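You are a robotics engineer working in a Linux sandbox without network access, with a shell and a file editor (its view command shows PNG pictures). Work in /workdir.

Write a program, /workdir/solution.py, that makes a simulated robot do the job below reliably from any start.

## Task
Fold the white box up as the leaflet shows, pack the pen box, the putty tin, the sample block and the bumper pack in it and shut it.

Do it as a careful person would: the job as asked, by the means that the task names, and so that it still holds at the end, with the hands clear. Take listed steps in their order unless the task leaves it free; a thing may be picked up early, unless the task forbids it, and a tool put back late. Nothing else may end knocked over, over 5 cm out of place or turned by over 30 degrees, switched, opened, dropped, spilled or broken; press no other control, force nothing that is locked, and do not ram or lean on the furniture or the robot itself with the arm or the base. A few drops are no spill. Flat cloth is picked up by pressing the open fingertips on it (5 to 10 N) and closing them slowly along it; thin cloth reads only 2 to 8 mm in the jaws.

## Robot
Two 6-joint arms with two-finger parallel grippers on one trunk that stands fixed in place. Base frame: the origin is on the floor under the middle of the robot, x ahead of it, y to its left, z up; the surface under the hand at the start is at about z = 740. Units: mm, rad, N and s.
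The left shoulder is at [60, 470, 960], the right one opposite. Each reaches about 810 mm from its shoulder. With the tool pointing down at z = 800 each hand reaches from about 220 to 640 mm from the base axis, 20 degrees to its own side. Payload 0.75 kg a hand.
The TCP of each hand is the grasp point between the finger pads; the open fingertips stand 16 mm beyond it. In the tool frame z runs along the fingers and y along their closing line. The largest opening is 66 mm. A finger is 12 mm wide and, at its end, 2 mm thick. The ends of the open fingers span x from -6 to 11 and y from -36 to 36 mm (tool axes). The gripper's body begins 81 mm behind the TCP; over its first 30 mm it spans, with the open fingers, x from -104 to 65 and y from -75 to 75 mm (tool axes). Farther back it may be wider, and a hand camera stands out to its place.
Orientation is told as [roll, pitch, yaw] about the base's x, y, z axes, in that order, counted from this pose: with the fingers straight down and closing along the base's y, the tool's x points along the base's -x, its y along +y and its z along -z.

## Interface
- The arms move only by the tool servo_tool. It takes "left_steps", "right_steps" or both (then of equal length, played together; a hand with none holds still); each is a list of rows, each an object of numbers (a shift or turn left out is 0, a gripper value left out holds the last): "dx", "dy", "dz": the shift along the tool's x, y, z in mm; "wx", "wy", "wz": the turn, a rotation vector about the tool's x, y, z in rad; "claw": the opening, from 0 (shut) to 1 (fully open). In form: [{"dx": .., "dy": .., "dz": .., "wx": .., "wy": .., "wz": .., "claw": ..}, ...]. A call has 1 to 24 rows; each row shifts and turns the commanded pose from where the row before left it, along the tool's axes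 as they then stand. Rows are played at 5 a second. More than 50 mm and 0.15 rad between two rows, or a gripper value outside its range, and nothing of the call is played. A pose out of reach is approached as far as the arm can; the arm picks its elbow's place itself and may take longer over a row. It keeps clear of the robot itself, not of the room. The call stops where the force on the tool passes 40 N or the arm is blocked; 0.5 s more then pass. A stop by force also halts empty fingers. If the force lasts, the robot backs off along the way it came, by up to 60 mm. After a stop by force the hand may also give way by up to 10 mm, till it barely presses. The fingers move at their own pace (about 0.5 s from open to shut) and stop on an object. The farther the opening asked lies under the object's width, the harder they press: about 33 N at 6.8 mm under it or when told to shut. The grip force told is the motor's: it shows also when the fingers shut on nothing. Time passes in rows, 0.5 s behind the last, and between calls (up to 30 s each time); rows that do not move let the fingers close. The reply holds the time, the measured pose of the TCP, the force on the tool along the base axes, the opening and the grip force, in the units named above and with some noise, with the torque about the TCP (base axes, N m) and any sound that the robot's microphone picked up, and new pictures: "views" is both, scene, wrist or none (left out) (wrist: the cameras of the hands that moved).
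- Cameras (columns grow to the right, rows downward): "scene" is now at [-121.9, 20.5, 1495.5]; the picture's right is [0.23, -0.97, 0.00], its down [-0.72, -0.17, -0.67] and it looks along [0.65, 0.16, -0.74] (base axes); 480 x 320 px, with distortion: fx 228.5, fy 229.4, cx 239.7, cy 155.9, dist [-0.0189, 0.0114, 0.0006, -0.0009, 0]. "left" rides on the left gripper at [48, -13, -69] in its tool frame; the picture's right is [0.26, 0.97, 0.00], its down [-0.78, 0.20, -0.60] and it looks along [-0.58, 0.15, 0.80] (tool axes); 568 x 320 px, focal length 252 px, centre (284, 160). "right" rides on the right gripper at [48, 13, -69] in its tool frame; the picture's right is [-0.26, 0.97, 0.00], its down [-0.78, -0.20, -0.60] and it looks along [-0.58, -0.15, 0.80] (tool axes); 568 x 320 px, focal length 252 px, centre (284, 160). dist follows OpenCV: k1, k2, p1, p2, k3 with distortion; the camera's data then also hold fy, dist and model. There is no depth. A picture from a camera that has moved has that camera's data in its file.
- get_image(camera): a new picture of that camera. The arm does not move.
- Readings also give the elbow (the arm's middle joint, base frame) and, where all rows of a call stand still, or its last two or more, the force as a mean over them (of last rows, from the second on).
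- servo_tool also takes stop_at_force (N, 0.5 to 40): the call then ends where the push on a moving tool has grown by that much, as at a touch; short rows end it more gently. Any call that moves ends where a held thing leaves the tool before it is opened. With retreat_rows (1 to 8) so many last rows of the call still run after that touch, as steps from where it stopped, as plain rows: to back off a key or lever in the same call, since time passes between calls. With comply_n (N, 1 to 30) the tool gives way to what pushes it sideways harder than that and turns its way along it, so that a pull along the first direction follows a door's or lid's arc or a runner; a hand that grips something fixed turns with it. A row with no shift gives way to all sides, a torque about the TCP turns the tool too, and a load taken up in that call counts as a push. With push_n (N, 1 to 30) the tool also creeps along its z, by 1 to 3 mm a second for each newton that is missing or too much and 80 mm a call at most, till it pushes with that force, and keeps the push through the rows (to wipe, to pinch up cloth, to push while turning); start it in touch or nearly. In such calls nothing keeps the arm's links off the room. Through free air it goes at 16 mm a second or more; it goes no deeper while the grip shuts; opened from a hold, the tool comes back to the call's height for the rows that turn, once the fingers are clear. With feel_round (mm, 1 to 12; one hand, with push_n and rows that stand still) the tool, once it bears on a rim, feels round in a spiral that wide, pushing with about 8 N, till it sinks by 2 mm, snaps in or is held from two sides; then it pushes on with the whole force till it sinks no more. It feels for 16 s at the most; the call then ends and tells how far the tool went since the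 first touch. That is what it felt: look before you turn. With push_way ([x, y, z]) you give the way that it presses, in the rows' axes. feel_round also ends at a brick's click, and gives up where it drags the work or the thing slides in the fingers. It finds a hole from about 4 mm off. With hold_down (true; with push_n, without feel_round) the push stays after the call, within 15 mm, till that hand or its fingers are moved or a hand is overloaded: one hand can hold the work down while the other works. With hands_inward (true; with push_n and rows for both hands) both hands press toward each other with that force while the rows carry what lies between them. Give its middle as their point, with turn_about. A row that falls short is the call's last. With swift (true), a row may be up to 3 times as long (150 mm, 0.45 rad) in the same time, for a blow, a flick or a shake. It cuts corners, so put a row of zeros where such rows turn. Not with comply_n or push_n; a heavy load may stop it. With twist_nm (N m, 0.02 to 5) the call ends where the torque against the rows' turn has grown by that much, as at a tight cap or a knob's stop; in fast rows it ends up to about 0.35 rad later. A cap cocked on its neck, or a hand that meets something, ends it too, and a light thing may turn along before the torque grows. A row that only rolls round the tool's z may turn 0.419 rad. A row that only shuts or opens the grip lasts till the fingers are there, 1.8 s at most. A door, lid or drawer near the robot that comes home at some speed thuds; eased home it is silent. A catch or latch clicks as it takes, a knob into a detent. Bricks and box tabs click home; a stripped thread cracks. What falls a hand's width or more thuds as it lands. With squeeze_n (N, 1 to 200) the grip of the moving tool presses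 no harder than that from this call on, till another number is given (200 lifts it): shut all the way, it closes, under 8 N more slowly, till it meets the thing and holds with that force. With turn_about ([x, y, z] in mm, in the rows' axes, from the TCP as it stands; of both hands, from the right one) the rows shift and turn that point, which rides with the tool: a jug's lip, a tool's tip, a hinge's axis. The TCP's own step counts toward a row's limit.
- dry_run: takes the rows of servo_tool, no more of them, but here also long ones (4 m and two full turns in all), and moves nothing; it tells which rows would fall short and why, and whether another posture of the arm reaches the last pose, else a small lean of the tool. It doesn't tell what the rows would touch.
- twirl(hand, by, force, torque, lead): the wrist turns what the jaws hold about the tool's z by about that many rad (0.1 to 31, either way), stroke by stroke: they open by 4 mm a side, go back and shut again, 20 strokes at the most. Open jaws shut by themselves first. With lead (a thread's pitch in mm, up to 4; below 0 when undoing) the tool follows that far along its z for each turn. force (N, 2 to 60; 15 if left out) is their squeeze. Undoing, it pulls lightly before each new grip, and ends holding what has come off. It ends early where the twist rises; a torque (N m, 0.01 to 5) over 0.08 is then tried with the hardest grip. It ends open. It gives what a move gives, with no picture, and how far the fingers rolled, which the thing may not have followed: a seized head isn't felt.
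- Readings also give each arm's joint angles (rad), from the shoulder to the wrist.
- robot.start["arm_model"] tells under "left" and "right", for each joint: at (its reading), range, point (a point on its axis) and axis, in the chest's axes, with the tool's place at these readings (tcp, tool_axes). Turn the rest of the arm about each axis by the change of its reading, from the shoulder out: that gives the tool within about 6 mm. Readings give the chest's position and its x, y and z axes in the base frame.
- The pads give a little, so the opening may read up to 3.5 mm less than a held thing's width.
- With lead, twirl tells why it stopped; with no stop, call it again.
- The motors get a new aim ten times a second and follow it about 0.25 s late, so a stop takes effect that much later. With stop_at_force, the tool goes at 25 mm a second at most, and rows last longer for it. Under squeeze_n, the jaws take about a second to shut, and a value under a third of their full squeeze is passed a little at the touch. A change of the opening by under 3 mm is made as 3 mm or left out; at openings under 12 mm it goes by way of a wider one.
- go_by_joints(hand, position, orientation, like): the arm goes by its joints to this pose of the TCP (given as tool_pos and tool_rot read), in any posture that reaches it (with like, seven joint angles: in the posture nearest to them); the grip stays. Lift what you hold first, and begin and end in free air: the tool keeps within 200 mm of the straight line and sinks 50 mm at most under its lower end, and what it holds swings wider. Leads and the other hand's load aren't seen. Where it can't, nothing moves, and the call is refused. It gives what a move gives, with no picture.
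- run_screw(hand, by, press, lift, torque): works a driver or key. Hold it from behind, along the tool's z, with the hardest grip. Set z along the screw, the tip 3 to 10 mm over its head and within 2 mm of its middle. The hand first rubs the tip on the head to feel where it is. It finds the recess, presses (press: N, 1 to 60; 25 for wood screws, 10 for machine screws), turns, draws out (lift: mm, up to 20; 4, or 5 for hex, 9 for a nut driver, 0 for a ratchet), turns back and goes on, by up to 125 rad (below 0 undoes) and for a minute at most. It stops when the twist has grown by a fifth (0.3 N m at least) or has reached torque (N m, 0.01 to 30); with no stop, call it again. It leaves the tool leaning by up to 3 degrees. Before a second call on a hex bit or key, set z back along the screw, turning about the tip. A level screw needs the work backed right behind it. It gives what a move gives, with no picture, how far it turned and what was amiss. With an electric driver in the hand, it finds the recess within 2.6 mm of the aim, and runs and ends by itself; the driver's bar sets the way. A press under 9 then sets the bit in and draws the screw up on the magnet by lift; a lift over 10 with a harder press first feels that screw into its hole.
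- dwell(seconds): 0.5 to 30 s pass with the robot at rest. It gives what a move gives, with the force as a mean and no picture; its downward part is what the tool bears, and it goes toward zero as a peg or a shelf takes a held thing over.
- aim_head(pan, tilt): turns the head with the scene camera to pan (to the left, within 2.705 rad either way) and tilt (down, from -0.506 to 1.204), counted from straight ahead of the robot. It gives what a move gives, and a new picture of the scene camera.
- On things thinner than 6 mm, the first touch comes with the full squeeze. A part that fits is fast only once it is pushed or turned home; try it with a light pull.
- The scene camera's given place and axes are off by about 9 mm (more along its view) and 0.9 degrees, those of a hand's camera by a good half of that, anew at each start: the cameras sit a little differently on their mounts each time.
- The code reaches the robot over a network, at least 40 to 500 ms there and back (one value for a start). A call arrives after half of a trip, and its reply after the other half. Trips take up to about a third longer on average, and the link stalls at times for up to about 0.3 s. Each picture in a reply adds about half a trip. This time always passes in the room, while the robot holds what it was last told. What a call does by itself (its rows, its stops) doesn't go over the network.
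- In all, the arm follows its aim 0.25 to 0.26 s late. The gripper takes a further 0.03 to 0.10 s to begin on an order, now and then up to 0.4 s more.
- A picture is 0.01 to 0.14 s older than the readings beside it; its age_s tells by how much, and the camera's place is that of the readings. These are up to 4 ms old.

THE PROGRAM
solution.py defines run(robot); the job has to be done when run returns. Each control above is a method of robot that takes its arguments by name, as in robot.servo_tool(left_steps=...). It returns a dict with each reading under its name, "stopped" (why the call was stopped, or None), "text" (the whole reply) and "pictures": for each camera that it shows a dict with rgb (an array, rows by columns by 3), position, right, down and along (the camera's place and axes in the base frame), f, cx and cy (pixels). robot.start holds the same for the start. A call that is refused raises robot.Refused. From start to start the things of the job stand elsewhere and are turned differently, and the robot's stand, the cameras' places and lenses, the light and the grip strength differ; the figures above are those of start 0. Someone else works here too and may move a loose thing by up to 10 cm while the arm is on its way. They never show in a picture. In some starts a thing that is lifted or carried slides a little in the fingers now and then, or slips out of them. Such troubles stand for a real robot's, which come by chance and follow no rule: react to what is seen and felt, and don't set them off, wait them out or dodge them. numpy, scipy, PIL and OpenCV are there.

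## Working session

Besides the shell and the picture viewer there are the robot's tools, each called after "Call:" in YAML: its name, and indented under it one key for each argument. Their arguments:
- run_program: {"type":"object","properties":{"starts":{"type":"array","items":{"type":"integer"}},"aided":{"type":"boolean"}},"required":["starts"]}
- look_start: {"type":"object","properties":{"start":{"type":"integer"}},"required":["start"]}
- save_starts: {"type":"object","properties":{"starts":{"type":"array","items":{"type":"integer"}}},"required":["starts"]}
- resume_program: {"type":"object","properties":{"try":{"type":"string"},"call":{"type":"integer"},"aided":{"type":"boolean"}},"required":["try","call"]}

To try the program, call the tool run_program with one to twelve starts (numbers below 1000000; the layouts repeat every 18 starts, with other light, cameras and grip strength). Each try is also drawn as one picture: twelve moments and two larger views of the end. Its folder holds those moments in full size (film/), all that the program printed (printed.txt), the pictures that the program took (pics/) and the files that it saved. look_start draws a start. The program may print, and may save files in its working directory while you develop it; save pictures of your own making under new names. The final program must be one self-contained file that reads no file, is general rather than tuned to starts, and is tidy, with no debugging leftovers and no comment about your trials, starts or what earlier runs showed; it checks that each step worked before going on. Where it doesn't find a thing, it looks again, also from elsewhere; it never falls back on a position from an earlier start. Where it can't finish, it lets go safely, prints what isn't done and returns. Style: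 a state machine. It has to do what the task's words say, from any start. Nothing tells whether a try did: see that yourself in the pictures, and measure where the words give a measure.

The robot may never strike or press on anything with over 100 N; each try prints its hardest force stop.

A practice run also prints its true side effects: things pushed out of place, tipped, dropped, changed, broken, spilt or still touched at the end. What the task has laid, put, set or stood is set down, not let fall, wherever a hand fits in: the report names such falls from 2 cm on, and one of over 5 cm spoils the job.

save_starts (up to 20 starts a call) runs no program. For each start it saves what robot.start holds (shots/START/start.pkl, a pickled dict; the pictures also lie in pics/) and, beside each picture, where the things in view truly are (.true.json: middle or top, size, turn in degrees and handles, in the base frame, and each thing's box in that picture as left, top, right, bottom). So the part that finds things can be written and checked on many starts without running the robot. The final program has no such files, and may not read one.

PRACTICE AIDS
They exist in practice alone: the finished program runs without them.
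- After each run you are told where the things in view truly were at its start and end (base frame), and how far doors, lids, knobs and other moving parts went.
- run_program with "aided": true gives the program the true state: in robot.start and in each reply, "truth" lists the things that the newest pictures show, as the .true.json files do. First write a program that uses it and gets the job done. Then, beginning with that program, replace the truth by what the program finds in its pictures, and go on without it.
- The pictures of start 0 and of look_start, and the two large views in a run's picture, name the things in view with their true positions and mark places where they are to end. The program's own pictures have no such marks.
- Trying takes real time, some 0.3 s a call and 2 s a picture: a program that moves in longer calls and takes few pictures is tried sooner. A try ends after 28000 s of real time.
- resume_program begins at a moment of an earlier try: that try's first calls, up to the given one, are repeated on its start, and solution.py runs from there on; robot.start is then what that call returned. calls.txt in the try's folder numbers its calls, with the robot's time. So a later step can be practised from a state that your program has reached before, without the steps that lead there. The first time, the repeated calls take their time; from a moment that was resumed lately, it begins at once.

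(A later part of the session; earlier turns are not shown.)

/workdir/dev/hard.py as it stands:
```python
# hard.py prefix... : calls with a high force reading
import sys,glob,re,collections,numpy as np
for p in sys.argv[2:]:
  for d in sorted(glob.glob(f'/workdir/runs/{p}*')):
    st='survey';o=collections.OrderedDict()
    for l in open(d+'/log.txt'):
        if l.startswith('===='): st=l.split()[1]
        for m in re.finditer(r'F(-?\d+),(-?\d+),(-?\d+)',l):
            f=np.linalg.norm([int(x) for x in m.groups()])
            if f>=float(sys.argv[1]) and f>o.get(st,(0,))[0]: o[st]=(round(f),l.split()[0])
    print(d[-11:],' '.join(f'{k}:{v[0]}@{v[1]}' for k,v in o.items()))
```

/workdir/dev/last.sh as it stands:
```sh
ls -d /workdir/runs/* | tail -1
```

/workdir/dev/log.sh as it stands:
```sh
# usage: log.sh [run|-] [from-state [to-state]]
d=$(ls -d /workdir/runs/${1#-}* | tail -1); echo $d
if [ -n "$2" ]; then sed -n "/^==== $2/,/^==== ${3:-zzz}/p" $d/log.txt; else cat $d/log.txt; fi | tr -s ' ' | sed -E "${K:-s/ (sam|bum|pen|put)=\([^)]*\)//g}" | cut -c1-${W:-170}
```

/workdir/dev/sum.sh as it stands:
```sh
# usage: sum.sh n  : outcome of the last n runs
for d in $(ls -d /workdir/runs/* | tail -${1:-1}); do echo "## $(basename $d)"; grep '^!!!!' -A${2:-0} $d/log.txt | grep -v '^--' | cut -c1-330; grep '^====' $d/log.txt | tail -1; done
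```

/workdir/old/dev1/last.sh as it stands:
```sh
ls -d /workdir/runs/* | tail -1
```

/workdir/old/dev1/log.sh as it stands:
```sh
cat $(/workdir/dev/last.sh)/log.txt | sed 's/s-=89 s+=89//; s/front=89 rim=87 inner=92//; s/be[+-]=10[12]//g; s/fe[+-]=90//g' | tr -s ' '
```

Call:
run_program:
  starts: [63,64,65,66,67,68,69,70,71,72,73,91]
  aided: true

```text
start 63: the program ran to its end; ended at 1263 s after 617 calls; force stops 0; side effects: none; picture: runs/113_start63/film.png
truly, at the start (base frame, mm): white box middle [303.0, 1.0, 741.0], turned 6.0 degrees; pen box middle [560.0, 328.0, 750.0], turned 63.0 degrees; white box inside top [303.0, 3.0, 743.0], turned 6.0 degrees; putty tin middle [245.0, 461.0, 750.0], turned -171.0 degrees; sample block middle [448.0, -364.0, 749.0], turned -102.0 degrees; bumper pack middle [300.0, -299.0, 750.0], turned -162.0 degrees; white box back wall middle [292.0, 122.0, 741.0], turned to -0.0 degrees (shut 90.0, open 0.0); white box right back ear middle [407.0, 132.0, 741.0], turned to 0.0 degrees (shut 90.0, open 0.0); white box front wall middle [315.0, -120.0, 741.0], turned to -0.0 degrees (shut 90.0, open 0.0); white box wall top middle [318.0, -147.0, 741.0], turned to -0.0 degrees (shut 90.0, open 0.0); white box lid middle [280.0, 237.0, 741.0], turned to 0.0 degrees (shut 90.0, open 0.0); white box inner wall middle [320.0, -175.0, 741.0], turned to 0.0 degrees (shut 90.0, open 0.0); white box right lid wing middle [386.0, 251.0, 741.0], turned to 0.0 degrees (shut 90.0, open 0.0); white box right front ear middle [431.0, -110.0, 741.0], turned to -0.0 degrees (shut 90.0, open 0.0); white box right side middle [419.0, 12.0, 741.0], turned to 0.0 degrees (shut 90.0, open 0.0); white box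 lid flap middle [270.0, 348.0, 741.0], turned to 0.0 degrees (shut 90.0, open 0.0)
truly, at the end (base frame, mm): white box wall top middle [399.0, -101.0, 790.0], turned to 91.1 degrees (shut 90.0, open 0.0)
truly, parts that move: white box back wall turns from 90 (shut) to 0 (open) degrees: -0 at the start, -1.1 to 90.8 on the way, 87.4 at the end; white box right back ear turns from 90 (shut) to 0 (open) degrees: 0 at the start, 0 to 168.4 on the way, 89.4 at the end; white box front wall turns from 90 (shut) to 0 (open) degrees: -0 at the start, -0 to 90.5 on the way, 89.4 at the end; white box wall top turns from 90 (shut) to 0 (open) degrees: -0 at the start, -0 to 107.6 on the way, 91.1 at the end; white box lid turns from 90 (shut) to 0 (open) degrees: 0 at the start, 0 to 92.5 on the way, 92.5 at the end; white box inner wall turns from 90 (shut) to 0 (open) degrees: 0 at the start, 0 to 100.3 on the way, 88 at the end; white box right lid wing turns from 90 (shut) to 0 (open) degrees: 0 at the start, 0 to 160.8 on the way, 94.2 at the end; white box right front ear turns from 90 (shut) to 0 (open) degrees: -0 at the start, -0 to 122.5 on the way, 89.6 at the end

start 64: the program ran to its end; ended at 1401 s after 653 calls; force stops 0; side effects: none; picture: runs/113_start64/film.png
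truly, at the start (base frame, mm): white box middle [485.0, -51.0, 741.0], turned 17.0 degrees; pen box middle [684.0, 188.0, 750.0], turned 162.0 degrees; white box inside top [484.0, -50.0, 743.0], turned 17.0 degrees; putty tin middle [561.0, 341.0, 750.0], turned -129.0 degrees; sample block middle [414.0, -346.0, 749.0], turned -85.0 degrees; bumper pack middle [577.0, -469.0, 750.0], turned -149.0 degrees; white box left front ear middle [409.0, -202.0, 741.0], turned to -0.0 degrees (shut 90.0, open 0.0); white box left back ear middle [339.0, 31.0, 741.0], turned to 0.0 degrees (shut 90.0, open 0.0); white box left side middle [373.0, -85.0, 741.0], turned to 0.0 degrees (shut 90.0, open 0.0); white box left lid wing middle [313.0, 148.0, 741.0], turned to 0.0 degrees (shut 90.0, open 0.0); white box back wall middle [449.0, 65.0, 741.0], turned to -0.0 degrees (shut 90.0, open 0.0); white box front wall middle [520.0, -167.0, 741.0], turned to -0.0 degrees (shut 90.0, open 0.0); white box wall top middle [528.0, -194.0, 741.0], turned to -0.0 degrees (shut 90.0, open 0.0); white box lid middle [416.0, 176.0, 741.0], turned to 0.0 degrees (shut 90.0, open 0.0); white box inner wall middle [536.0, -220.0, 741.0], turned to 0.0 degrees (shut 90.0, open 0.0); white box lid flap middle [384.0, 283.0, 741.0], turned to 0.0 degrees (shut 90.0, open 0.0)
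truly, at the end (base frame, mm): white box wall top middle [415.0, -105.0, 790.0], turned to 91.0 degrees (shut 90.0, open 0.0)
truly, parts that move: white box left front ear turns from 90 (shut) to 0 (open) degrees: -0 at the start, -0.3 to 131.8 on the way, 89.6 at the end; white box left back ear turns from 90 (shut) to 0 (open) degrees: 0 at the start, -0.2 to 172 on the way, 89.5 at the end; white box left side turns from 90 (shut) to 0 (open) degrees: 0 at the start, 0 to 121.3 on the way, 89.3 at the end; white box left lid wing turns from 90 (shut) to 0 (open) degrees: 0 at the start, 0 to 160.2 on the way, 94.2 at the end; white box back wall turns from 90 (shut) to 0 (open) degrees: -0 at the start, -0.7 to 90.9 on the way, 87.7 at the end; white box front wall turns from 90 (shut) to 0 (open) degrees: -0 at the start, -0 to 90.5 on the way, 89.4 at the end; white box wall top turns from 90 (shut) to 0 (open) degrees: -0 at the start, -0 to 108.2 on the way, 91 at the end; white box lid turns from 90 (shut) to 0 (open) degrees: 0 at the start, 0 to 93.2 on the way, 93.2 at the end

start 65: the program ran to its end; ended at 1274 s after 610 calls; force stops 0; side effects: none; picture: runs/113_start65/film.png
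truly, at the start (base frame, mm): white box middle [441.0, -53.0, 741.0], turned 27.0 degrees; pen box middle [580.0, 274.0, 750.0], turned -33.0 degrees; white box inside top [440.0, -52.0, 743.0], turned 27.0 degrees; putty tin middle [577.0, 374.0, 750.0], turned 126.0 degrees; sample block middle [507.0, -399.0, 749.0], turned -165.0 degrees; bumper pack middle [349.0, -353.0, 750.0], turned 42.0 degrees; white box left front ear middle [393.0, -215.0, 741.0], turned to -0.0 degrees (shut 90.0, open 0.0); white box left side middle [338.0, -106.0, 741.0], turned to 0.0 degrees (shut 90.0, open 0.0); white box front wall middle [496.0, -161.0, 741.0], turned to -0.0 degrees (shut 90.0, open 0.0); white box wall top middle [509.0, -186.0, 741.0], turned to -0.0 degrees (shut 90.0, open 0.0); white box left lid wing middle [237.0, 112.0, 741.0], turned to 0.0 degrees (shut 90.0, open 0.0); white box inner wall middle [521.0, -211.0, 741.0], turned to 0.0 degrees (shut 90.0, open 0.0); white box lid middle [333.0, 158.0, 741.0], turned to -0.0 degrees (shut 90.0, open 0.0); white box left back ear middle [283.0, 1.0, 741.0], turned to 0.0 degrees (shut 90.0, open 0.0); white box back wall middle [386.0, 54.0, 741.0], turned to -0.0 degrees (shut 90.0, open 0.0); white box lid flap middle [282.0, 257.0, 741.0], turned to 0.0 degrees (shut 90.0, open 0.0)
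truly, at the end (base frame, mm): white box wall top middle [414.0, -105.0, 790.0], turned to 90.6 degrees (shut 90.0, open 0.0)
truly, parts that move: white box left front ear turns from 90 (shut) to 0 (open) degrees: -0 at the start, -0.6 to 120.7 on the way, 89.6 at the end; white box left side turns from 90 (shut) to 0 (open) degrees: 0 at the start, 0 to 121 on the way, 89.3 at the end; white box front wall turns from 90 (shut) to 0 (open) degrees: -0 at the start, -0 to 90.6 on the way, 89.4 at the end; white box wall top turns from 90 (shut) to 0 (open) degrees: -0 at the start, -0.1 to 106.3 on the way, 90.6 at the end; white box left lid wing turns from 90 (shut) to 0 (open) degrees: 0 at the start, 0 to 161.4 on the way, 94.8 at the end; white box inner wall turns from 90 (shut) to 0 (open) degrees: 0 at the start, 0 to 107.9 on the way, 88.6 at the end; white box lid turns from 90 (shut) to 0 (open) degrees: -0 at the start, -0.1 to 92.7 on the way, 92.7 at the end; white box left back ear turns from 90 (shut) to 0 (open) degrees: 0 at the start, -0.4 to 172 on the way, 89.7 at the end

start 66: the program ran to its end; ended at 1235 s after 646 calls; force stops 0; side effects: none; picture: runs/113_start66/film.png
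truly, at the start (base frame, mm): white box middle [281.0, 20.0, 741.0], turned 15.0 degrees; pen box middle [430.0, 476.0, 750.0], turned 39.0 degrees; white box inside top [281.0, 22.0, 743.0], turned 15.0 degrees; putty tin middle [442.0, 291.0, 750.0], turned 21.0 degrees; sample block middle [306.0, -234.0, 749.0], turned -4.0 degrees; bumper pack middle [337.0, -336.0, 750.0], turned 129.0 degrees; white box wall top middle [319.0, -124.0, 741.0], turned to -0.0 degrees (shut 90.0, open 0.0); white box front wall middle [312.0, -97.0, 741.0], turned to -0.0 degrees (shut 90.0, open 0.0); white box inner wall middle [327.0, -150.0, 741.0], turned to 0.0 degrees (shut 90.0, open 0.0); white box right front ear middle [425.0, -69.0, 741.0], turned to -0.0 degrees (shut 90.0, open 0.0); white box right back ear middle [363.0, 167.0, 741.0], turned to 0.0 degrees (shut 90.0, open 0.0); white box back wall middle [250.0, 137.0, 741.0], turned to -0.0 degrees (shut 90.0, open 0.0); white box right lid wing middle [323.0, 280.0, 741.0], turned to 0.0 degrees (shut 90.0, open 0.0); white box right side middle [394.0, 50.0, 741.0], turned to 0.0 degrees (shut 90.0, open 0.0); white box lid middle [221.0, 250.0, 741.0], turned to -0.0 degrees (shut 90.0, open 0.0); white box lid flap middle [192.0, 357.0, 741.0], turned to 0.0 degrees (shut 90.0, open 0.0)
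truly, at the end (base frame, mm): white box wall top middle [404.0, -111.0, 791.0], turned to 90.6 degrees (shut 90.0, open 0.0)
truly, parts that move: white box wall top turns from 90 (shut) to 0 (open) degrees: -0 at the start, -0 to 104.8 on the way, 90.6 at the end; white box front wall turns from 90 (shut) to 0 (open) degrees: -0 at the start, -0 to 90.6 on the way, 89.4 at the end; white box inner wall turns from 90 (shut) to 0 (open) degrees: 0 at the start, 0 to 105.3 on the way, 88.6 at the end; white box right front ear turns from 90 (shut) to 0 (open) degrees: -0 at the start, -0.3 to 121 on the way, 89.6 at the end; white box right back ear turns from 90 (shut) to 0 (open) degrees: 0 at the start, -0.2 to 167.4 on the way, 90 at the end; white box back wall turns from 90 (shut) to 0 (open) degrees: -0 at the start, -1.7 to 90.7 on the way, 87.5 at the end; white box right lid wing turns from 90 (shut) to 0 (open) degrees: 0 at the start, 0 to 161.7 on the way, 94.6 at the end; white box right side turns from 90 (shut) to 0 (open) degrees: 0 at the start, 0 to 132.6 on the way, 89.2 at the end

start 67: the program ran to its end; ended at 1216 s after 626 calls; force stops 0; side effects: none; picture: runs/113_start67/film.png
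truly, at the start (base frame, mm): white box middle [512.0, -27.0, 741.0], turned 0.0 degrees; pen box middle [464.0, 468.0, 750.0], turned 90.0 degrees; white box inside top [512.0, -25.0, 743.0], turned 0.0 degrees; putty tin middle [306.0, 292.0, 750.0], turned -92.0 degrees; sample block middle [514.0, -333.0, 749.0], turned 109.0 degrees; bumper pack middle [314.0, -377.0, 750.0], turned 151.0 degrees; white box left back ear middle [396.0, 94.0, 741.0], turned to 0.0 degrees (shut 90.0, open 0.0); white box left lid wing middle [406.0, 214.0, 741.0], turned to 0.0 degrees (shut 90.0, open 0.0); white box left front ear middle [395.0, -149.0, 741.0], turned to -0.0 degrees (shut 90.0, open 0.0); white box left side middle [396.0, -27.0, 741.0], turned to 0.0 degrees (shut 90.0, open 0.0); white box back wall middle [512.0, 94.0, 741.0], turned to -0.0 degrees (shut 90.0, open 0.0); white box lid middle [512.0, 210.0, 741.0], turned to 0.0 degrees (shut 90.0, open 0.0); white box front wall middle [511.0, -148.0, 741.0], turned to -0.0 degrees (shut 90.0, open 0.0); white box wall top middle [511.0, -176.0, 741.0], turned to -0.0 degrees (shut 90.0, open 0.0); white box inner wall middle [511.0, -204.0, 741.0], turned to 0.0 degrees (shut 90.0, open 0.0); white box lid flap middle [512.0, 322.0, 741.0], turned to 0.0 degrees (shut 90.0, open 0.0)
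truly, at the end (base frame, mm): white box wall top middle [417.0, -112.0, 790.0], turned to 91.1 degrees (shut 90.0, open 0.0)
truly, parts that move: white box left back ear turns from 90 (shut) to 0 (open) degrees: 0 at the start, -0.3 to 172 on the way, 99.9 at the end; white box left lid wing turns from 90 (shut) to 0 (open) degrees: 0 at the start, 0 to 157 on the way, 90.3 at the end; white box left front ear turns from 90 (shut) to 0 (open) degrees: -0 at the start, -0.1 to 133.3 on the way, 89.6 at the end; white box left side turns from 90 (shut) to 0 (open) degrees: 0 at the start, 0 to 122 on the way, 89.3 at the end; white box back wall turns from 90 (shut) to 0 (open) degrees: -0 at the start, -0.3 to 91.3 on the way, 88.7 at the end; white box lid turns from 90 (shut) to 0 (open) degrees: 0 at the start, -0.1 to 90.1 on the way, 90.1 at the end; white box front wall turns from 90 (shut) to 0 (open) degrees: -0 at the start, -0 to 90.5 on the way, 89.4 at the end; white box wall top turns from 90 (shut) to 0 (open) degrees: -0 at the start, -0 to 107.8 on the way, 91.1 at the end

start 68: the program ran to its end; ended at 1564 s after 642 calls; force stops 0; side effects: none; picture: runs/113_start68/film.png
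truly, at the start (base frame, mm): white box middle [494.0, -23.0, 741.0], turned 13.0 degrees; pen box middle [544.0, 324.0, 750.0], turned 145.0 degrees; white box inside top [493.0, -22.0, 743.0], turned 13.0 degrees; putty tin middle [687.0, 378.0, 750.0], turned -138.0 degrees; sample block middle [516.0, -341.0, 749.0], turned -173.0 degrees; bumper pack middle [354.0, -279.0, 750.0], turned -123.0 degrees; white box left side middle [381.0, -49.0, 741.0], turned to 0.0 degrees (shut 90.0, open 0.0); white box left front ear middle [408.0, -169.0, 741.0], turned to -0.0 degrees (shut 90.0, open 0.0); white box left lid wing middle [336.0, 187.0, 741.0], turned to 0.0 degrees (shut 90.0, open 0.0); white box left back ear middle [354.0, 68.0, 741.0], turned to 0.0 degrees (shut 90.0, open 0.0); white box front wall middle [521.0, -141.0, 741.0], turned to -0.0 degrees (shut 90.0, open 0.0); white box wall top middle [527.0, -169.0, 741.0], turned to -0.0 degrees (shut 90.0, open 0.0); white box lid middle [441.0, 208.0, 741.0], turned to 0.0 degrees (shut 90.0, open 0.0); white box inner wall middle [534.0, -195.0, 741.0], turned to 0.0 degrees (shut 90.0, open 0.0); white box back wall middle [467.0, 95.0, 741.0], turned to -0.0 degrees (shut 90.0, open 0.0); white box lid flap middle [415.0, 317.0, 741.0], turned to 0.0 degrees (shut 90.0, open 0.0)
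truly, at the end (base frame, mm): white box wall top middle [411.0, -118.0, 790.0], turned to 90.7 degrees (shut 90.0, open 0.0)
truly, parts that move: white box left side turns from 90 (shut) to 0 (open) degrees: 0 at the start, 0 to 121.8 on the way, 89.7 at the end; white box left front ear turns from 90 (shut) to 0 (open) degrees: -0 at the start, -0.5 to 122.5 on the way, 89.6 at the end; white box left lid wing turns from 90 (shut) to 0 (open) degrees: 0 at the start, -0.1 to 157.1 on the way, 92.7 at the end; white box left back ear turns from 90 (shut) to 0 (open) degrees: 0 at the start, -0.4 to 172 on the way, 90 at the end; white box front wall turns from 90 (shut) to 0 (open) degrees: -0 at the start, -0 to 90.5 on the way, 89.4 at the end; white box wall top turns from 90 (shut) to 0 (open) degrees: -0 at the start, -0.1 to 104.5 on the way, 90.7 at the end; white box lid turns from 90 (shut) to 0 (open) degrees: 0 at the start, 0 to 93 on the way, 93 at the end; white box inner wall turns from 90 (shut) to 0 (open) degrees: 0 at the start, 0 to 108.8 on the way, 88.4 at the end

start 69: the program ran to its end; ended at 1223 s after 625 calls; force stops 0; side effects: none; picture: runs/113_start69/film.png
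truly, at the start (base frame, mm): white box middle [482.0, -27.0, 741.0], turned 23.0 degrees; pen box middle [289.0, 351.0, 750.0], turned -174.0 degrees; white box inside top [481.0, -25.0, 743.0], turned 23.0 degrees; putty tin middle [436.0, 466.0, 750.0], turned -109.0 degrees; sample block middle [635.0, -281.0, 749.0], turned 114.0 degrees; bumper pack middle [411.0, -378.0, 750.0], turned 14.0 degrees; white box lid middle [390.0, 192.0, 741.0], turned to 0.0 degrees (shut 90.0, open 0.0); white box left lid wing middle [291.0, 154.0, 741.0], turned to 0.0 degrees (shut 90.0, open 0.0); white box lid flap middle [347.0, 295.0, 741.0], turned to 0.0 degrees (shut 90.0, open 0.0); white box back wall middle [435.0, 85.0, 741.0], turned to -0.0 degrees (shut 90.0, open 0.0); white box right lid wing middle [487.0, 236.0, 741.0], turned to 0.0 degrees (shut 90.0, open 0.0); white box left back ear middle [328.0, 40.0, 741.0], turned to 0.0 degrees (shut 90.0, open 0.0); white box right back ear middle [542.0, 130.0, 741.0], turned to 0.0 degrees (shut 90.0, open 0.0); white box left side middle [375.0, -72.0, 741.0], turned to 0.0 degrees (shut 90.0, open 0.0); white box left front ear middle [423.0, -185.0, 741.0], turned to -0.0 degrees (shut 90.0, open 0.0); white box front wall middle [529.0, -139.0, 741.0], turned to -0.0 degrees (shut 90.0, open 0.0)
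truly, at the end (base frame, mm): 
truly, parts that move: white box lid turns from 90 (shut) to 0 (open) degrees: 0 at the start, -0.1 to 92.7 on the way, 92.7 at the end; white box left lid wing turns from 90 (shut) to 0 (open) degrees: 0 at the start, -0.1 to 159.8 on the way, 93.5 at the end; white box lid flap turns from 90 (shut) to 0 (open) degrees: 0 at the start, 0 to 108.5 on the way, 86.9 at the end; white box back wall turns from 90 (shut) to 0 (open) degrees: -0 at the start, -1.4 to 90.9 on the way, 87.4 at the end; white box right lid wing turns from 90 (shut) to 0 (open) degrees: 0 at the start, 0 to 161.3 on the way, 94.3 at the end; white box left back ear turns from 90 (shut) to 0 (open) degrees: 0 at the start, -0.4 to 166.2 on the way, 89.4 at the end; white box right back ear turns from 90 (shut) to 0 (open) degrees: 0 at the start, 0 to 172 on the way, 89.4 at the end; white box left side turns from 90 (shut) to 0 (open) degrees: 0 at the start, 0 to 121 on the way, 89.2 at the end

start 70: the program ran to its end; ended at 1356 s after 694 calls; force stops 0; side effects: none; picture: runs/113_start70/film.png
truly, at the start (base frame, mm): white box middle [389.0, 0.0, 741.0], turned 31.0 degrees; pen box middle [522.0, 295.0, 750.0], turned -153.0 degrees; white box inside top [388.0, 2.0, 743.0], turned 31.0 degrees; putty tin middle [367.0, 456.0, 750.0], turned -143.0 degrees; sample block middle [384.0, -389.0, 749.0], turned 162.0 degrees; bumper pack middle [279.0, -236.0, 750.0], turned 111.0 degrees; white box right lid wing middle [357.0, 261.0, 741.0], turned to 0.0 degrees (shut 90.0, open 0.0); white box right back ear middle [427.0, 163.0, 741.0], turned to 0.0 degrees (shut 90.0, open 0.0); white box lid middle [267.0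, 204.0, 741.0], turned to 0.0 degrees (shut 90.0, open 0.0); white box back wall middle [327.0, 104.0, 741.0], turned to -0.0 degrees (shut 90.0, open 0.0); white box right side middle [489.0, 60.0, 741.0], turned to 0.0 degrees (shut 90.0, open 0.0); white box lid flap middle [210.0, 300.0, 741.0], turned to 0.0 degrees (shut 90.0, open 0.0); white box left back ear middle [228.0, 44.0, 741.0], turned to 0.0 degrees (shut 90.0, open 0.0); white box left side middle [289.0, -59.0, 741.0], turned to 0.0 degrees (shut 90.0, open 0.0); white box left front ear middle [352.0, -164.0, 741.0], turned to -0.0 degrees (shut 90.0, open 0.0); white box front wall middle [451.0, -104.0, 741.0], turned to -0.0 degrees (shut 90.0, open 0.0)
truly, at the end (base frame, mm): white box wall top middle [398.0, -116.0, 791.0], turned to 90.4 degrees (shut 90.0, open 0.0); white box inner wall middle [398.0, -112.0, 766.0], turned to 88.8 degrees (shut 90.0, open 0.0)
truly, parts that move: white box right lid wing turns from 90 (shut) to 0 (open) degrees: 0 at the start, 0 to 163.2 on the way, 95.4 at the end; white box right back ear turns from 90 (shut) to 0 (open) degrees: 0 at the start, 0 to 172 on the way, 89.4 at the end; white box lid turns from 90 (shut) to 0 (open) degrees: 0 at the start, -0.1 to 93.3 on the way, 93.3 at the end; white box back wall turns from 90 (shut) to 0 (open) degrees: -0 at the start, -0.8 to 90.9 on the way, 88 at the end; white box right side turns from 90 (shut) to 0 (open) degrees: 0 at the start, 0 to 123.8 on the way, 89.4 at the end; white box lid flap turns from 90 (shut) to 0 (open) degrees: 0 at the start, -0.2 to 120.2 on the way, 86.5 at the end; white box left back ear turns from 90 (shut) to 0 (open) degrees: 0 at the start, -0.1 to 167.9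 on the way, 89.4 at the end; white box left side turns from 90 (shut) to 0 (open) degrees: 0 at the start, 0 to 121.3 on the way, 89.4 at the end

start 71: the program ran to its end; ended at 1387 s after 660 calls; force stops 0; side effects: none; picture: runs/113_start71/film.png
truly, at the start (base frame, mm): white box middle [452.0, -35.0, 741.0], turned 23.0 degrees; pen box middle [369.0, 474.0, 750.0], turned -138.0 degrees; white box inside top [451.0, -33.0, 743.0], turned 23.0 degrees; putty tin middle [271.0, 317.0, 750.0], turned 105.0 degrees; sample block middle [528.0, -301.0, 749.0], turned 167.0 degrees; bumper pack middle [398.0, -324.0, 750.0], turned -65.0 degrees; white box left side middle [345.0, -79.0, 741.0], turned to 0.0 degrees (shut 90.0, open 0.0); white box left front ear middle [392.0, -193.0, 741.0], turned to -0.0 degrees (shut 90.0, open 0.0); white box lid middle [361.0, 184.0, 741.0], turned to 0.0 degrees (shut 90.0, open 0.0); white box left lid wing middle [262.0, 146.0, 741.0], turned to 0.0 degrees (shut 90.0, open 0.0); white box back wall middle [406.0, 77.0, 741.0], turned to -0.0 degrees (shut 90.0, open 0.0); white box left back ear middle [299.0, 32.0, 741.0], turned to 0.0 degrees (shut 90.0, open 0.0); white box front wall middle [499.0, -147.0, 741.0], turned to -0.0 degrees (shut 90.0, open 0.0); white box wall top middle [509.0, -173.0, 741.0], turned to 0.0 degrees (shut 90.0, open 0.0); white box inner wall middle [520.0, -198.0, 741.0], turned to 0.0 degrees (shut 90.0, open 0.0); white box right lid wing middle [458.0, 228.0, 741.0], turned to 0.0 degrees (shut 90.0, open 0.0)
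truly, at the end (base frame, mm): white box wall top middle [400.0, -102.0, 790.0], turned to 90.6 degrees (shut 90.0, open 0.0)
truly, parts that move: white box left side turns from 90 (shut) to 0 (open) degrees: 0 at the start, 0 to 121.4 on the way, 91.1 at the end; white box left front ear turns from 90 (shut) to 0 (open) degrees: -0 at the start, -0.3 to 122.3 on the way, 89.6 at the end; white box lid turns from 90 (shut) to 0 (open) degrees: 0 at the start, 0 to 93.4 on the way, 93.4 at the end; white box left lid wing turns from 90 (shut) to 0 (open) degrees: 0 at the start, 0 to 157.8 on the way, 92.5 at the end; white box back wall turns from 90 (shut) to 0 (open) degrees: -0 at the start, -1 to 91 on the way, 87.6 at the end; white box left back ear turns from 90 (shut) to 0 (open) degrees: 0 at the start, -0.1 to 170.1 on the way, 90.5 at the end; white box front wall turns from 90 (shut) to 0 (open) degrees: -0 at the start, -0 to 90.5 on the way, 89.4 at the end; white box wall top turns from 90 (shut) to 0 (open) degrees: 0 at the start, -0.1 to 103.4 on the way, 90.6 at the end

start 72: the program ran to its end; ended at 1344 s after 633 calls; force stops 0; side effects: none; picture: runs/113_start72/film.png
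truly, at the start (base frame, mm): white box middle [377.0, 105.0, 741.0], turned -38.0 degrees; pen box middle [486.0, 497.0, 750.0], turned 9.0 degrees; white box inside top [378.0, 106.0, 743.0], turned -38.0 degrees; putty tin middle [321.0, 490.0, 750.0], turned 25.0 degrees; sample block middle [360.0, -306.0, 749.0], turned 68.0 degrees; bumper pack middle [532.0, -278.0, 750.0], turned 167.0 degrees; white box inner wall middle [269.0, -35.0, 741.0], turned to 0.0 degrees (shut 90.0, open 0.0); white box wall top middle [286.0, -13.0, 741.0], turned to -0.0 degrees (shut 90.0, open 0.0); white box front wall middle [303.0, 9.0, 741.0], turned to -0.0 degrees (shut 90.0, open 0.0); white box right front ear middle [394.0, -63.0, 741.0], turned to -0.0 degrees (shut 90.0, open 0.0); white box left front ear middle [210.0, 79.0, 741.0], turned to -0.0 degrees (shut 90.0, open 0.0); white box right side middle [469.0, 33.0, 741.0], turned to 0.0 degrees (shut 90.0, open 0.0); white box left side middle [285.0, 176.0, 741.0], turned to 0.0 degrees (shut 90.0, open 0.0); white box left back ear middle [360.0, 271.0, 741.0], turned to 0.0 degrees (shut 90.0, open 0.0); white box back wall middle [452.0, 200.0, 741.0], turned to -0.0 degrees (shut 90.0, open 0.0); white box left lid wing middle [441.0, 360.0, 741.0], turned to 0.0 degrees (shut 90.0, open 0.0)
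truly, at the end (base frame, mm): white box wall top middle [413.0, -106.0, 790.0], turned to 91.0 degrees (shut 90.0, open 0.0)
truly, parts that move: white box inner wall turns from 90 (shut) to 0 (open) degrees: 0 at the start, 0 to 109.5 on the way, 88.1 at the end; white box wall top turns from 90 (shut) to 0 (open) degrees: -0 at the start, -0 to 106 on the way, 91 at the end; white box front wall turns from 90 (shut) to 0 (open) degrees: -0 at the start, -0 to 90.5 on the way, 89.4 at the end; white box right front ear turns from 90 (shut) to 0 (open) degrees: -0 at the start, -0 to 121.4 on the way, 89.6 at the end; white box left front ear turns from 90 (shut) to 0 (open) degrees: -0 at the start, -0.4 to 133.6 on the way, 89.6 at the end; white box right side turns from 90 (shut) to 0 (open) degrees: 0 at the start, 0 to 130.4 on the way, 89.3 at the end; white box left side turns from 90 (shut) to 0 (open) degrees: 0 at the start, 0 to 121.7 on the way, 89.3 at the end; white box left back ear turns from 90 (shut) to 0 (open) degrees: 0 at the start, -0.3 to 164.2 on the way, 90 at the end

start 73: the program ran to its end; ended at 1165 s after 608 calls; force stops 0; side effects: none; picture: runs/113_start73/film.png
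truly, at the start (base frame, mm): white box middle [420.0, 46.0, 741.0], turned -162.0 degrees; pen box middle [524.0, 368.0, 750.0], turned 130.0 degrees; white box inside top [421.0, 45.0, 743.0], turned -162.0 degrees; putty tin middle [338.0, 470.0, 750.0], turned -164.0 degrees; sample block middle [397.0, -369.0, 749.0], turned 94.0 degrees; bumper pack middle [302.0, -355.0, 750.0], turned 57.0 degrees; white box wall top middle [375.0, 188.0, 741.0], turned to -0.0 degrees (shut 90.0, open 0.0); white box inner wall middle [367.0, 215.0, 741.0], turned to 0.0 degrees (shut 90.0, open 0.0); white box front wall middle [384.0, 162.0, 741.0], turned to -0.0 degrees (shut 90.0, open 0.0); white box right front ear middle [273.0, 128.0, 741.0], turned to -0.0 degrees (shut 90.0, open 0.0); white box left front ear middle [494.0, 198.0, 741.0], turned to -0.0 degrees (shut 90.0, open 0.0); white box right back ear middle [346.0, -104.0, 741.0], turned to 0.0 degrees (shut 90.0, open 0.0); white box right side middle [309.0, 11.0, 741.0], turned to 0.0 degrees (shut 90.0, open 0.0); white box left side middle [531.0, 81.0, 741.0], turned to 0.0 degrees (shut 90.0, open 0.0); white box back wall middle [457.0, -69.0, 741.0], turned to -0.0 degrees (shut 90.0, open 0.0); white box right lid wing middle [391.0, -215.0, 741.0], turned to 0.0 degrees (shut 90.0, open 0.0)
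truly, at the end (base frame, mm): white box wall top middle [413.0, 112.0, 790.0], turned to 91.0 degrees (shut 90.0, open 0.0)
truly, parts that move: white box wall top turns from 90 (shut) to 0 (open) degrees: -0 at the start, -0 to 105.8 on the way, 91 at the end; white box inner wall turns from 90 (shut) to 0 (open) degrees: 0 at the start, 0 to 109.1 on the way, 88.1 at the end; white box front wall turns from 90 (shut) to 0 (open) degrees: -0 at the start, -0 to 90.5 on the way, 89.4 at the end; white box right front ear turns from 90 (shut) to 0 (open) degrees: -0 at the start, -0.4 to 130 on the way, 89.6 at the end; white box left front ear turns from 90 (shut) to 0 (open) degrees: -0 at the start, -0.2 to 124.8 on the way, 89.6 at the end; white box right back ear turns from 90 (shut) to 0 (open) degrees: 0 at the start, -0.3 to 172 on the way, 89.5 at the end; white box right side turns from 90 (shut) to 0 (open) degrees: 0 at the start, 0 to 122.2 on the way, 89.5 at the end; white box left side turns from 90 (shut) to 0 (open) degrees: 0 at the start, 0 to 126.2 on the way, 89.5 at the end

start 91: the program ran to its end; ended at 1291 s after 617 calls; force stops 0; side effects: none; picture: runs/113_start91/film.png
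truly, at the start (base frame, mm): white box middle [420.0, 46.0, 741.0], turned -162.0 degrees; pen box middle [524.0, 368.0, 750.0], turned 130.0 degrees; white box inside top [421.0, 45.0, 743.0], turned -162.0 degrees; putty tin middle [338.0, 470.0, 750.0], turned -164.0 degrees; sample block middle [397.0, -369.0, 749.0], turned 94.0 degrees; bumper pack middle [302.0, -355.0, 750.0], turned 57.0 degrees; white box left front ear middle [494.0, 198.0, 741.0], turned to -0.0 degrees (shut 90.0, open 0.0); white box inner wall middle [367.0, 215.0, 741.0], turned to 0.0 degrees (shut 90.0, open 0.0); white box wall top middle [375.0, 188.0, 741.0], turned to -0.0 degrees (shut 90.0, open 0.0); white box right back ear middle [346.0, -104.0, 741.0], turned to 0.0 degrees (shut 90.0, open 0.0); white box front wall middle [384.0, 162.0, 741.0], turned to -0.0 degrees (shut 90.0, open 0.0); white box right side middle [309.0, 11.0, 741.0], turned to 0.0 degrees (shut 90.0, open 0.0); white box back wall middle [457.0, -69.0, 741.0], turned to -0.0 degrees (shut 90.0, open 0.0); white box right lid wing middle [391.0, -215.0, 741.0], turned to 0.0 degrees (shut 90.0, open 0.0); white box lid middle [492.0, -180.0, 741.0], turned to 0.0 degrees (shut 90.0, open 0.0); white box left side middle [531.0, 81.0, 741.0], turned to 0.0 degrees (shut 90.0, open 0.0)
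truly, at the end (base frame, mm): white box middle [413.0, 18.0, 741.0], turned 179.0 degrees; white box wall top middle [414.0, 112.0, 790.0], turned to 91.2 degrees (shut 90.0, open 0.0)
truly, parts that move: white box left front ear turns from 90 (shut) to 0 (open) degrees: -0 at the start, -0.2 to 123.6 on the way, 89.6 at the end; white box inner wall turns from 90 (shut) to 0 (open) degrees: 0 at the start, 0 to 108.4 on the way, 88 at the end; white box wall top turns from 90 (shut) to 0 (open) degrees: -0 at the start, -0 to 106.1 on the way, 91.2 at the end; white box right back ear turns from 90 (shut) to 0 (open) degrees: 0 at the start, -0.2 to 172 on the way, 90.3 at the end; white box front wall turns from 90 (shut) to 0 (open) degrees: -0 at the start, -0 to 90.5 on the way, 89.4 at the end; white box right side turns from 90 (shut) to 0 (open) degrees: 0 at the start, 0 to 121.3 on the way, 89.9 at the end; white box back wall turns from 90 (shut) to 0 (open) degrees: -0 at the start, -0.5 to 91 on the way, 87.7 at the end; white box right lid wing turns from 90 (shut) to 0 (open) degrees: 0 at the start, 0 to 159.4 on the way, 93.3 at the end
```

```bash
cd /workdir; bash dev/sum.sh 12 | cut -c1-260; python3 dev/hard.py 34 113 | grep :; for d in runs/113*; do grep '^==== stand_lid' $d/log.txt | head -1 | grep -o -E '(sam|bum|pen|put)=\([^)]*\)' | tr '\n' ' '; done
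```

```text
## 113_start63
==== end call 617 t 1263 ns=89 fs=89 nfe=90 ffe=90 nbe=89 fbe=89 nw=93 fw=94 front=89 rim=91 inner=88 back=87 lid=92 flap=87 B=(400,-8,y-1,t0)
## 113_start64
!!!! pack 533 Trouble('the bumper pack is not in the jaws') ['pack:2242', 'carry:2135', 'take_up:2126'] ns=89 fs=89 nfe=90 ffe=90 nbe=101 fbe=102 nw=94 fw=96 front=89 rim=91 inner=88 back=23 lid=12 flap=59 B=(415,-11,y1,t0)
==== end call 653 t 1401 ns=89 fs=89 nfe=90 ffe=90 nbe=90 fbe=90 nw=94 fw=96 front=89 rim=91 inner=88 back=88 lid=93 flap=87 B=(416,-11,y0,t0)
## 113_start65
==== end call 610 t 1274 ns=89 fs=89 nfe=90 ffe=90 nbe=90 fbe=90 nw=95 fw=96 front=89 rim=91 inner=89 back=88 lid=93 flap=87 B=(414,-12,y0,t0)
## 113_start66
==== end call 646 t 1235 ns=89 fs=89 nfe=90 ffe=90 nbe=90 fbe=90 nw=94 fw=95 front=89 rim=91 inner=89 back=88 lid=92 flap=87 B=(404,-18,y0,t0)
## 113_start67
==== end call 626 t 1216 ns=89 fs=90 nfe=90 ffe=90 nbe=100 fbe=101 nw=90 fw=94 front=89 rim=91 inner=88 back=89 lid=90 flap=90 B=(417,-19,y0,t0)
## 113_start68
==== end call 642 t 1564 ns=90 fs=89 nfe=90 ffe=90 nbe=90 fbe=90 nw=93 fw=95 front=89 rim=91 inner=88 back=88 lid=93 flap=87 B=(414,-25,y-2,t0)
## 113_start69
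==== end call 625 t 1223 ns=89 fs=89 nfe=90 ffe=90 nbe=89 fbe=89 nw=94 fw=94 front=89 rim=91 inner=88 back=87 lid=93 flap=87 B=(414,1,y0,t0)
## 113_start70
!!!! shut_lid 628 Trouble('the flap is not behind the front wall') ['shut_lid:2040', 'require:35'] ns=89 fs=89 nfe=90 ffe=90 nbe=89 fbe=89 nw=94 fw=95 front=89 rim=90 inner=89 back=87 lid=85 flap=91 B=(403,-19,y-2,t0)
==== end call 694 t 1356 ns=89 fs=89 nfe=90 ffe=90 nbe=89 fbe=89 nw=94 fw=95 front=89 rim=90 inner=89 back=88 lid=93 flap=86 B=(401,-23,y-2,t0)
## 113_start71
!!!! pack 500 Slipped('stopped in row 6 (left hand): the held thing left the tool; the commanded pose is now the measured one') ['pack:2242', 'carry:2135', 'take_up:2129'] ns=92 fs=89 nfe=90 ffe=90 nbe=99 fbe=101 nw=93 fw=95 front=89 rim=91 inner=89 back=27 li
==== end call 660 t 1387 ns=91 fs=89 nfe=90 ffe=90 nbe=90 fbe=90 nw=92 fw=95 front=89 rim=91 inner=88 back=88 lid=93 flap=86 B=(401,-9,y0,t0)
## 113_start72
!!!! pack 495 Trouble('the sample block is not in the jaws') ['pack:2242', 'carry:2135', 'take_up:2126'] ns=89 fs=89 nfe=90 ffe=90 nbe=96 fbe=101 nw=93 fw=95 front=89 rim=91 inner=88 back=22 lid=14 flap=60 B=(415,-8,y2,t0)
==== end call 633 t 1344 ns=89 fs=89 nfe=90 ffe=90 nbe=90 fbe=90 nw=93 fw=95 front=89 rim=91 inner=88 back=88 lid=93 flap=87 B=(412,-13,y1,t0)
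## 113_start73
==== end call 608 t 1165 fs=90 ns=90 ffe=90 nfe=90 fbe=90 nbe=90 fw=95 nw=92 front=89 rim=91 inner=88 back=88 lid=94 flap=86 B=(411,18,y179,t0)
## 113_start91
==== end call 617 t 1291 fs=90 ns=90 ffe=90 nfe=90 fbe=90 nbe=90 fw=96 nw=93 front=89 rim=91 inner=88 back=88 lid=94 flap=86 B=(413,18,y179,t0)
113_start72 roll_front:36@207
```

```bash
cd /workdir; W=210 bash dev/log.sh 113_start67 shut_lid | awk 'NR%2==0' | head -40
```

```text
==== shut_lid call 578 t 1120 ns=90 fs=89 nfe=90 ffe=90 nbe=101 fbe=101 nw=90 fw=94 front=89 rim=91 inner=88 back=37 lid=29 flap=59 B=(415,-16,y1,t0)
 580 R4 0,-90,55 e0,-1,1 F0,0,1 o66 g0 
 582 L16 -1,239,53 e-1,-1,-1 F-3,0,1 o66 g0 [r F-1,-1,14] 
 584 L9 1,116,86 e1,2,-1 P1,-1,-1 F-3,2,2 o66 g0 back=68 lid=41
 586 L2 3,76,74 e3,-1,16 P1,-2,-2 F-11,14,21 o65 g0 nbe=112 fbe=112 back=91 lid=38 B=(416,-16,y0,t0)
 588 R10 0,-147,83 e0,-1,0 F4,1,-1 o66 g0 [l F-4,3,5] nbe=111 fbe=111 B=(416,-17,y0,t0)
 590 L2 5,68,66 e5,-3,12 P1,-1,-3 F-5,6,14 o65 g0 lid=57
 look s79 e2.9,-0.7,0.1 inner:96/88 lid:64/57 flap:68/59
 best r shut_lid.tucking [1] 0.69
 595 R1 -1,-74,161 e-1,2,0 F-5,-5,0 o44 g0 
 597 R11 -1,-87,104 e-1,1,1 F4,3,-1 o44 g1 [l F-2,4,13] lid=69
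 599 R1 0,-75,97 e0,-1,-1 P1,1,-1 F-4,-5,1 o44 g0 flap=60
 601 R1 2,-66,94 e2,-3,1 P0,1,0 F-5,-6,1 o44 g1 flap=81
 603 R1 2,-56,89 e2,-4,-1 P1,4,-2 F-5,-9,2 o44 g2 nbe=104 fbe=104 lid=71 flap=110
 605 R1 4,-48,84 e4,-1,1 P2,7,-3 F4,-1,1 o44 g3 back=89 lid=73 flap=126
 607 R2 2,-51,71 e2,2,2 P0,5,-3 F7,1,0 o44 g2 [l F-2,3,13] back=90 lid=77 flap=125
 609 R8 -1,-90,67 e-1,1,1 F4,3,-1 o44 g0 lid=80 flap=96
 613 R8 5,-91,39 e-1,1,2 F1,1,3 o44 g1 lid=89 flap=91
 615 dwell lid=90 flap=90
==== inspect call 617 t 1183 ns=89 fs=90 nfe=90 ffe=90 nbe=101 fbe=101 nw=90 fw=94 front=89 rim=91 inner=88 back=89 lid=90 flap=90 B=(417,-18,y0,t0)
 619 R15 -119,-459,246 e2,-1,3 F2,0,1 o66 g0 
 624 get_image nbe=100 B=(417,-19,y0,t0)
 look s94 e-1.3,-2.4,-0.0 inner:97/88 back:2/89 lid:42/90
 look s100 e0.9,0.5,-0.1 inner:96/88 back:48/89 lid:65/90 flap:113/90
 look s209 e-0.1,0.6,-0.2 inner:96/88 flap:106/90
 625 R11 -117,-461,246 e1,-1,3 F4,1,1 o66 g0 
```

```bash
cd /workdir; for r in 113_start64 113_start72 112_start53; do echo "# $r"; grep -B9 -A0 '^!!!!' runs/$r/log.txt | tr -s ' ' | cut -c1-190; done
```

```text
# 113_start64
 524 R8 -36,-36,85 e1,0,0 F0,0,-2 o53 g0 
 525 R8 6,-69,124 e1,-1,0 F7,5,0 o66 g0 
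 see sam [-2.6 1.4]
 527 R15 155,-476,134 e-1,-3,2 F8,0,-1 o66 g0 
 see bum [1.1 0.3]
 529 R13 138,-456,67 e1,0,2 F5,1,-2 o66 g0 
 see bum near [-1. 1.2]
 531 R8 152,-460,14 e0,0,1 F-4,0,0 o66 g0 
 532 R4 158,-459,20 e6,0,7 F-2,0,4 o0 g8 bum=(593,-486,750,y-147,t0)
!!!! pack 533 Trouble('the bumper pack is not in the jaws') ['pack:2242', 'carry:2135', 'take_up:2126'] ns=89 fs=89 nfe=90 ffe=90 nbe=101 fbe=102 nw=94 fw=96 front=89 rim=91 inner=88 back=23
# 113_start72
 486 L5 -2,77,120 e-2,2,0 F1,-1,-1 o66 g0 
 see put [-1.8 0.5]
 488 L20 -107,495,243 e-1,-1,0 F2,0,1 o66 g0 
 489 R8 -113,-351,116 e-1,0,0 F0,0,2 o66 g0 
 see sam [4.8 0.2]
 491 R8 -38,-339,60 e1,0,1 F-3,-2,0 o66 g0 
 see sam near [4.2 1.5]
 493 R8 -52,-338,7 e-2,0,2 F0,0,2 o66 g0 sam=(314,-343,749,y-1,t0)
 494 R4 -54,-337,5 e-3,0,0 F0,0,0 o0 g26 
!!!! pack 495 Trouble('the sample block is not in the jaws') ['pack:2242', 'carry:2135', 'take_up:2126'] ns=89 fs=89 nfe=90 ffe=90 nbe=96 fbe=101 nw=93 fw=95 front=89 rim=91 inner=88 back=22
# 112_start53
==== clear_table call 51 t 136 B=(452,-35,y23,t0)
 look s28 e-1.6,0.6,0.0 
 54 L2 55,536,242 e0,1,-1 F2,-2,0 o66 g0 
 55 R9 -219,-238,117 e-1,0,0 F-1,-1,1 o66 g0 
 see bum [ 2.8 -0.2]
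 57 R10 -158,-265,57 e0,0,0 F-4,0,0 o66 g0 
 see bum near [2.8 0.8]
 59 R8 -159,-246,6 e-1,0,0 F1,0,1 o66 g0 bum=(444,-372,750,y-63,t0)
 60 R4 -161,-244,3 e-3,2,-2 F0,0,0 o0 g22 
!!!! clear_table 61 Trouble('the bumper pack is not in the jaws') ['clear_table:2205', 'carry:2132', 'take_up:2123'] B=(452,-35,y23,t0)
```

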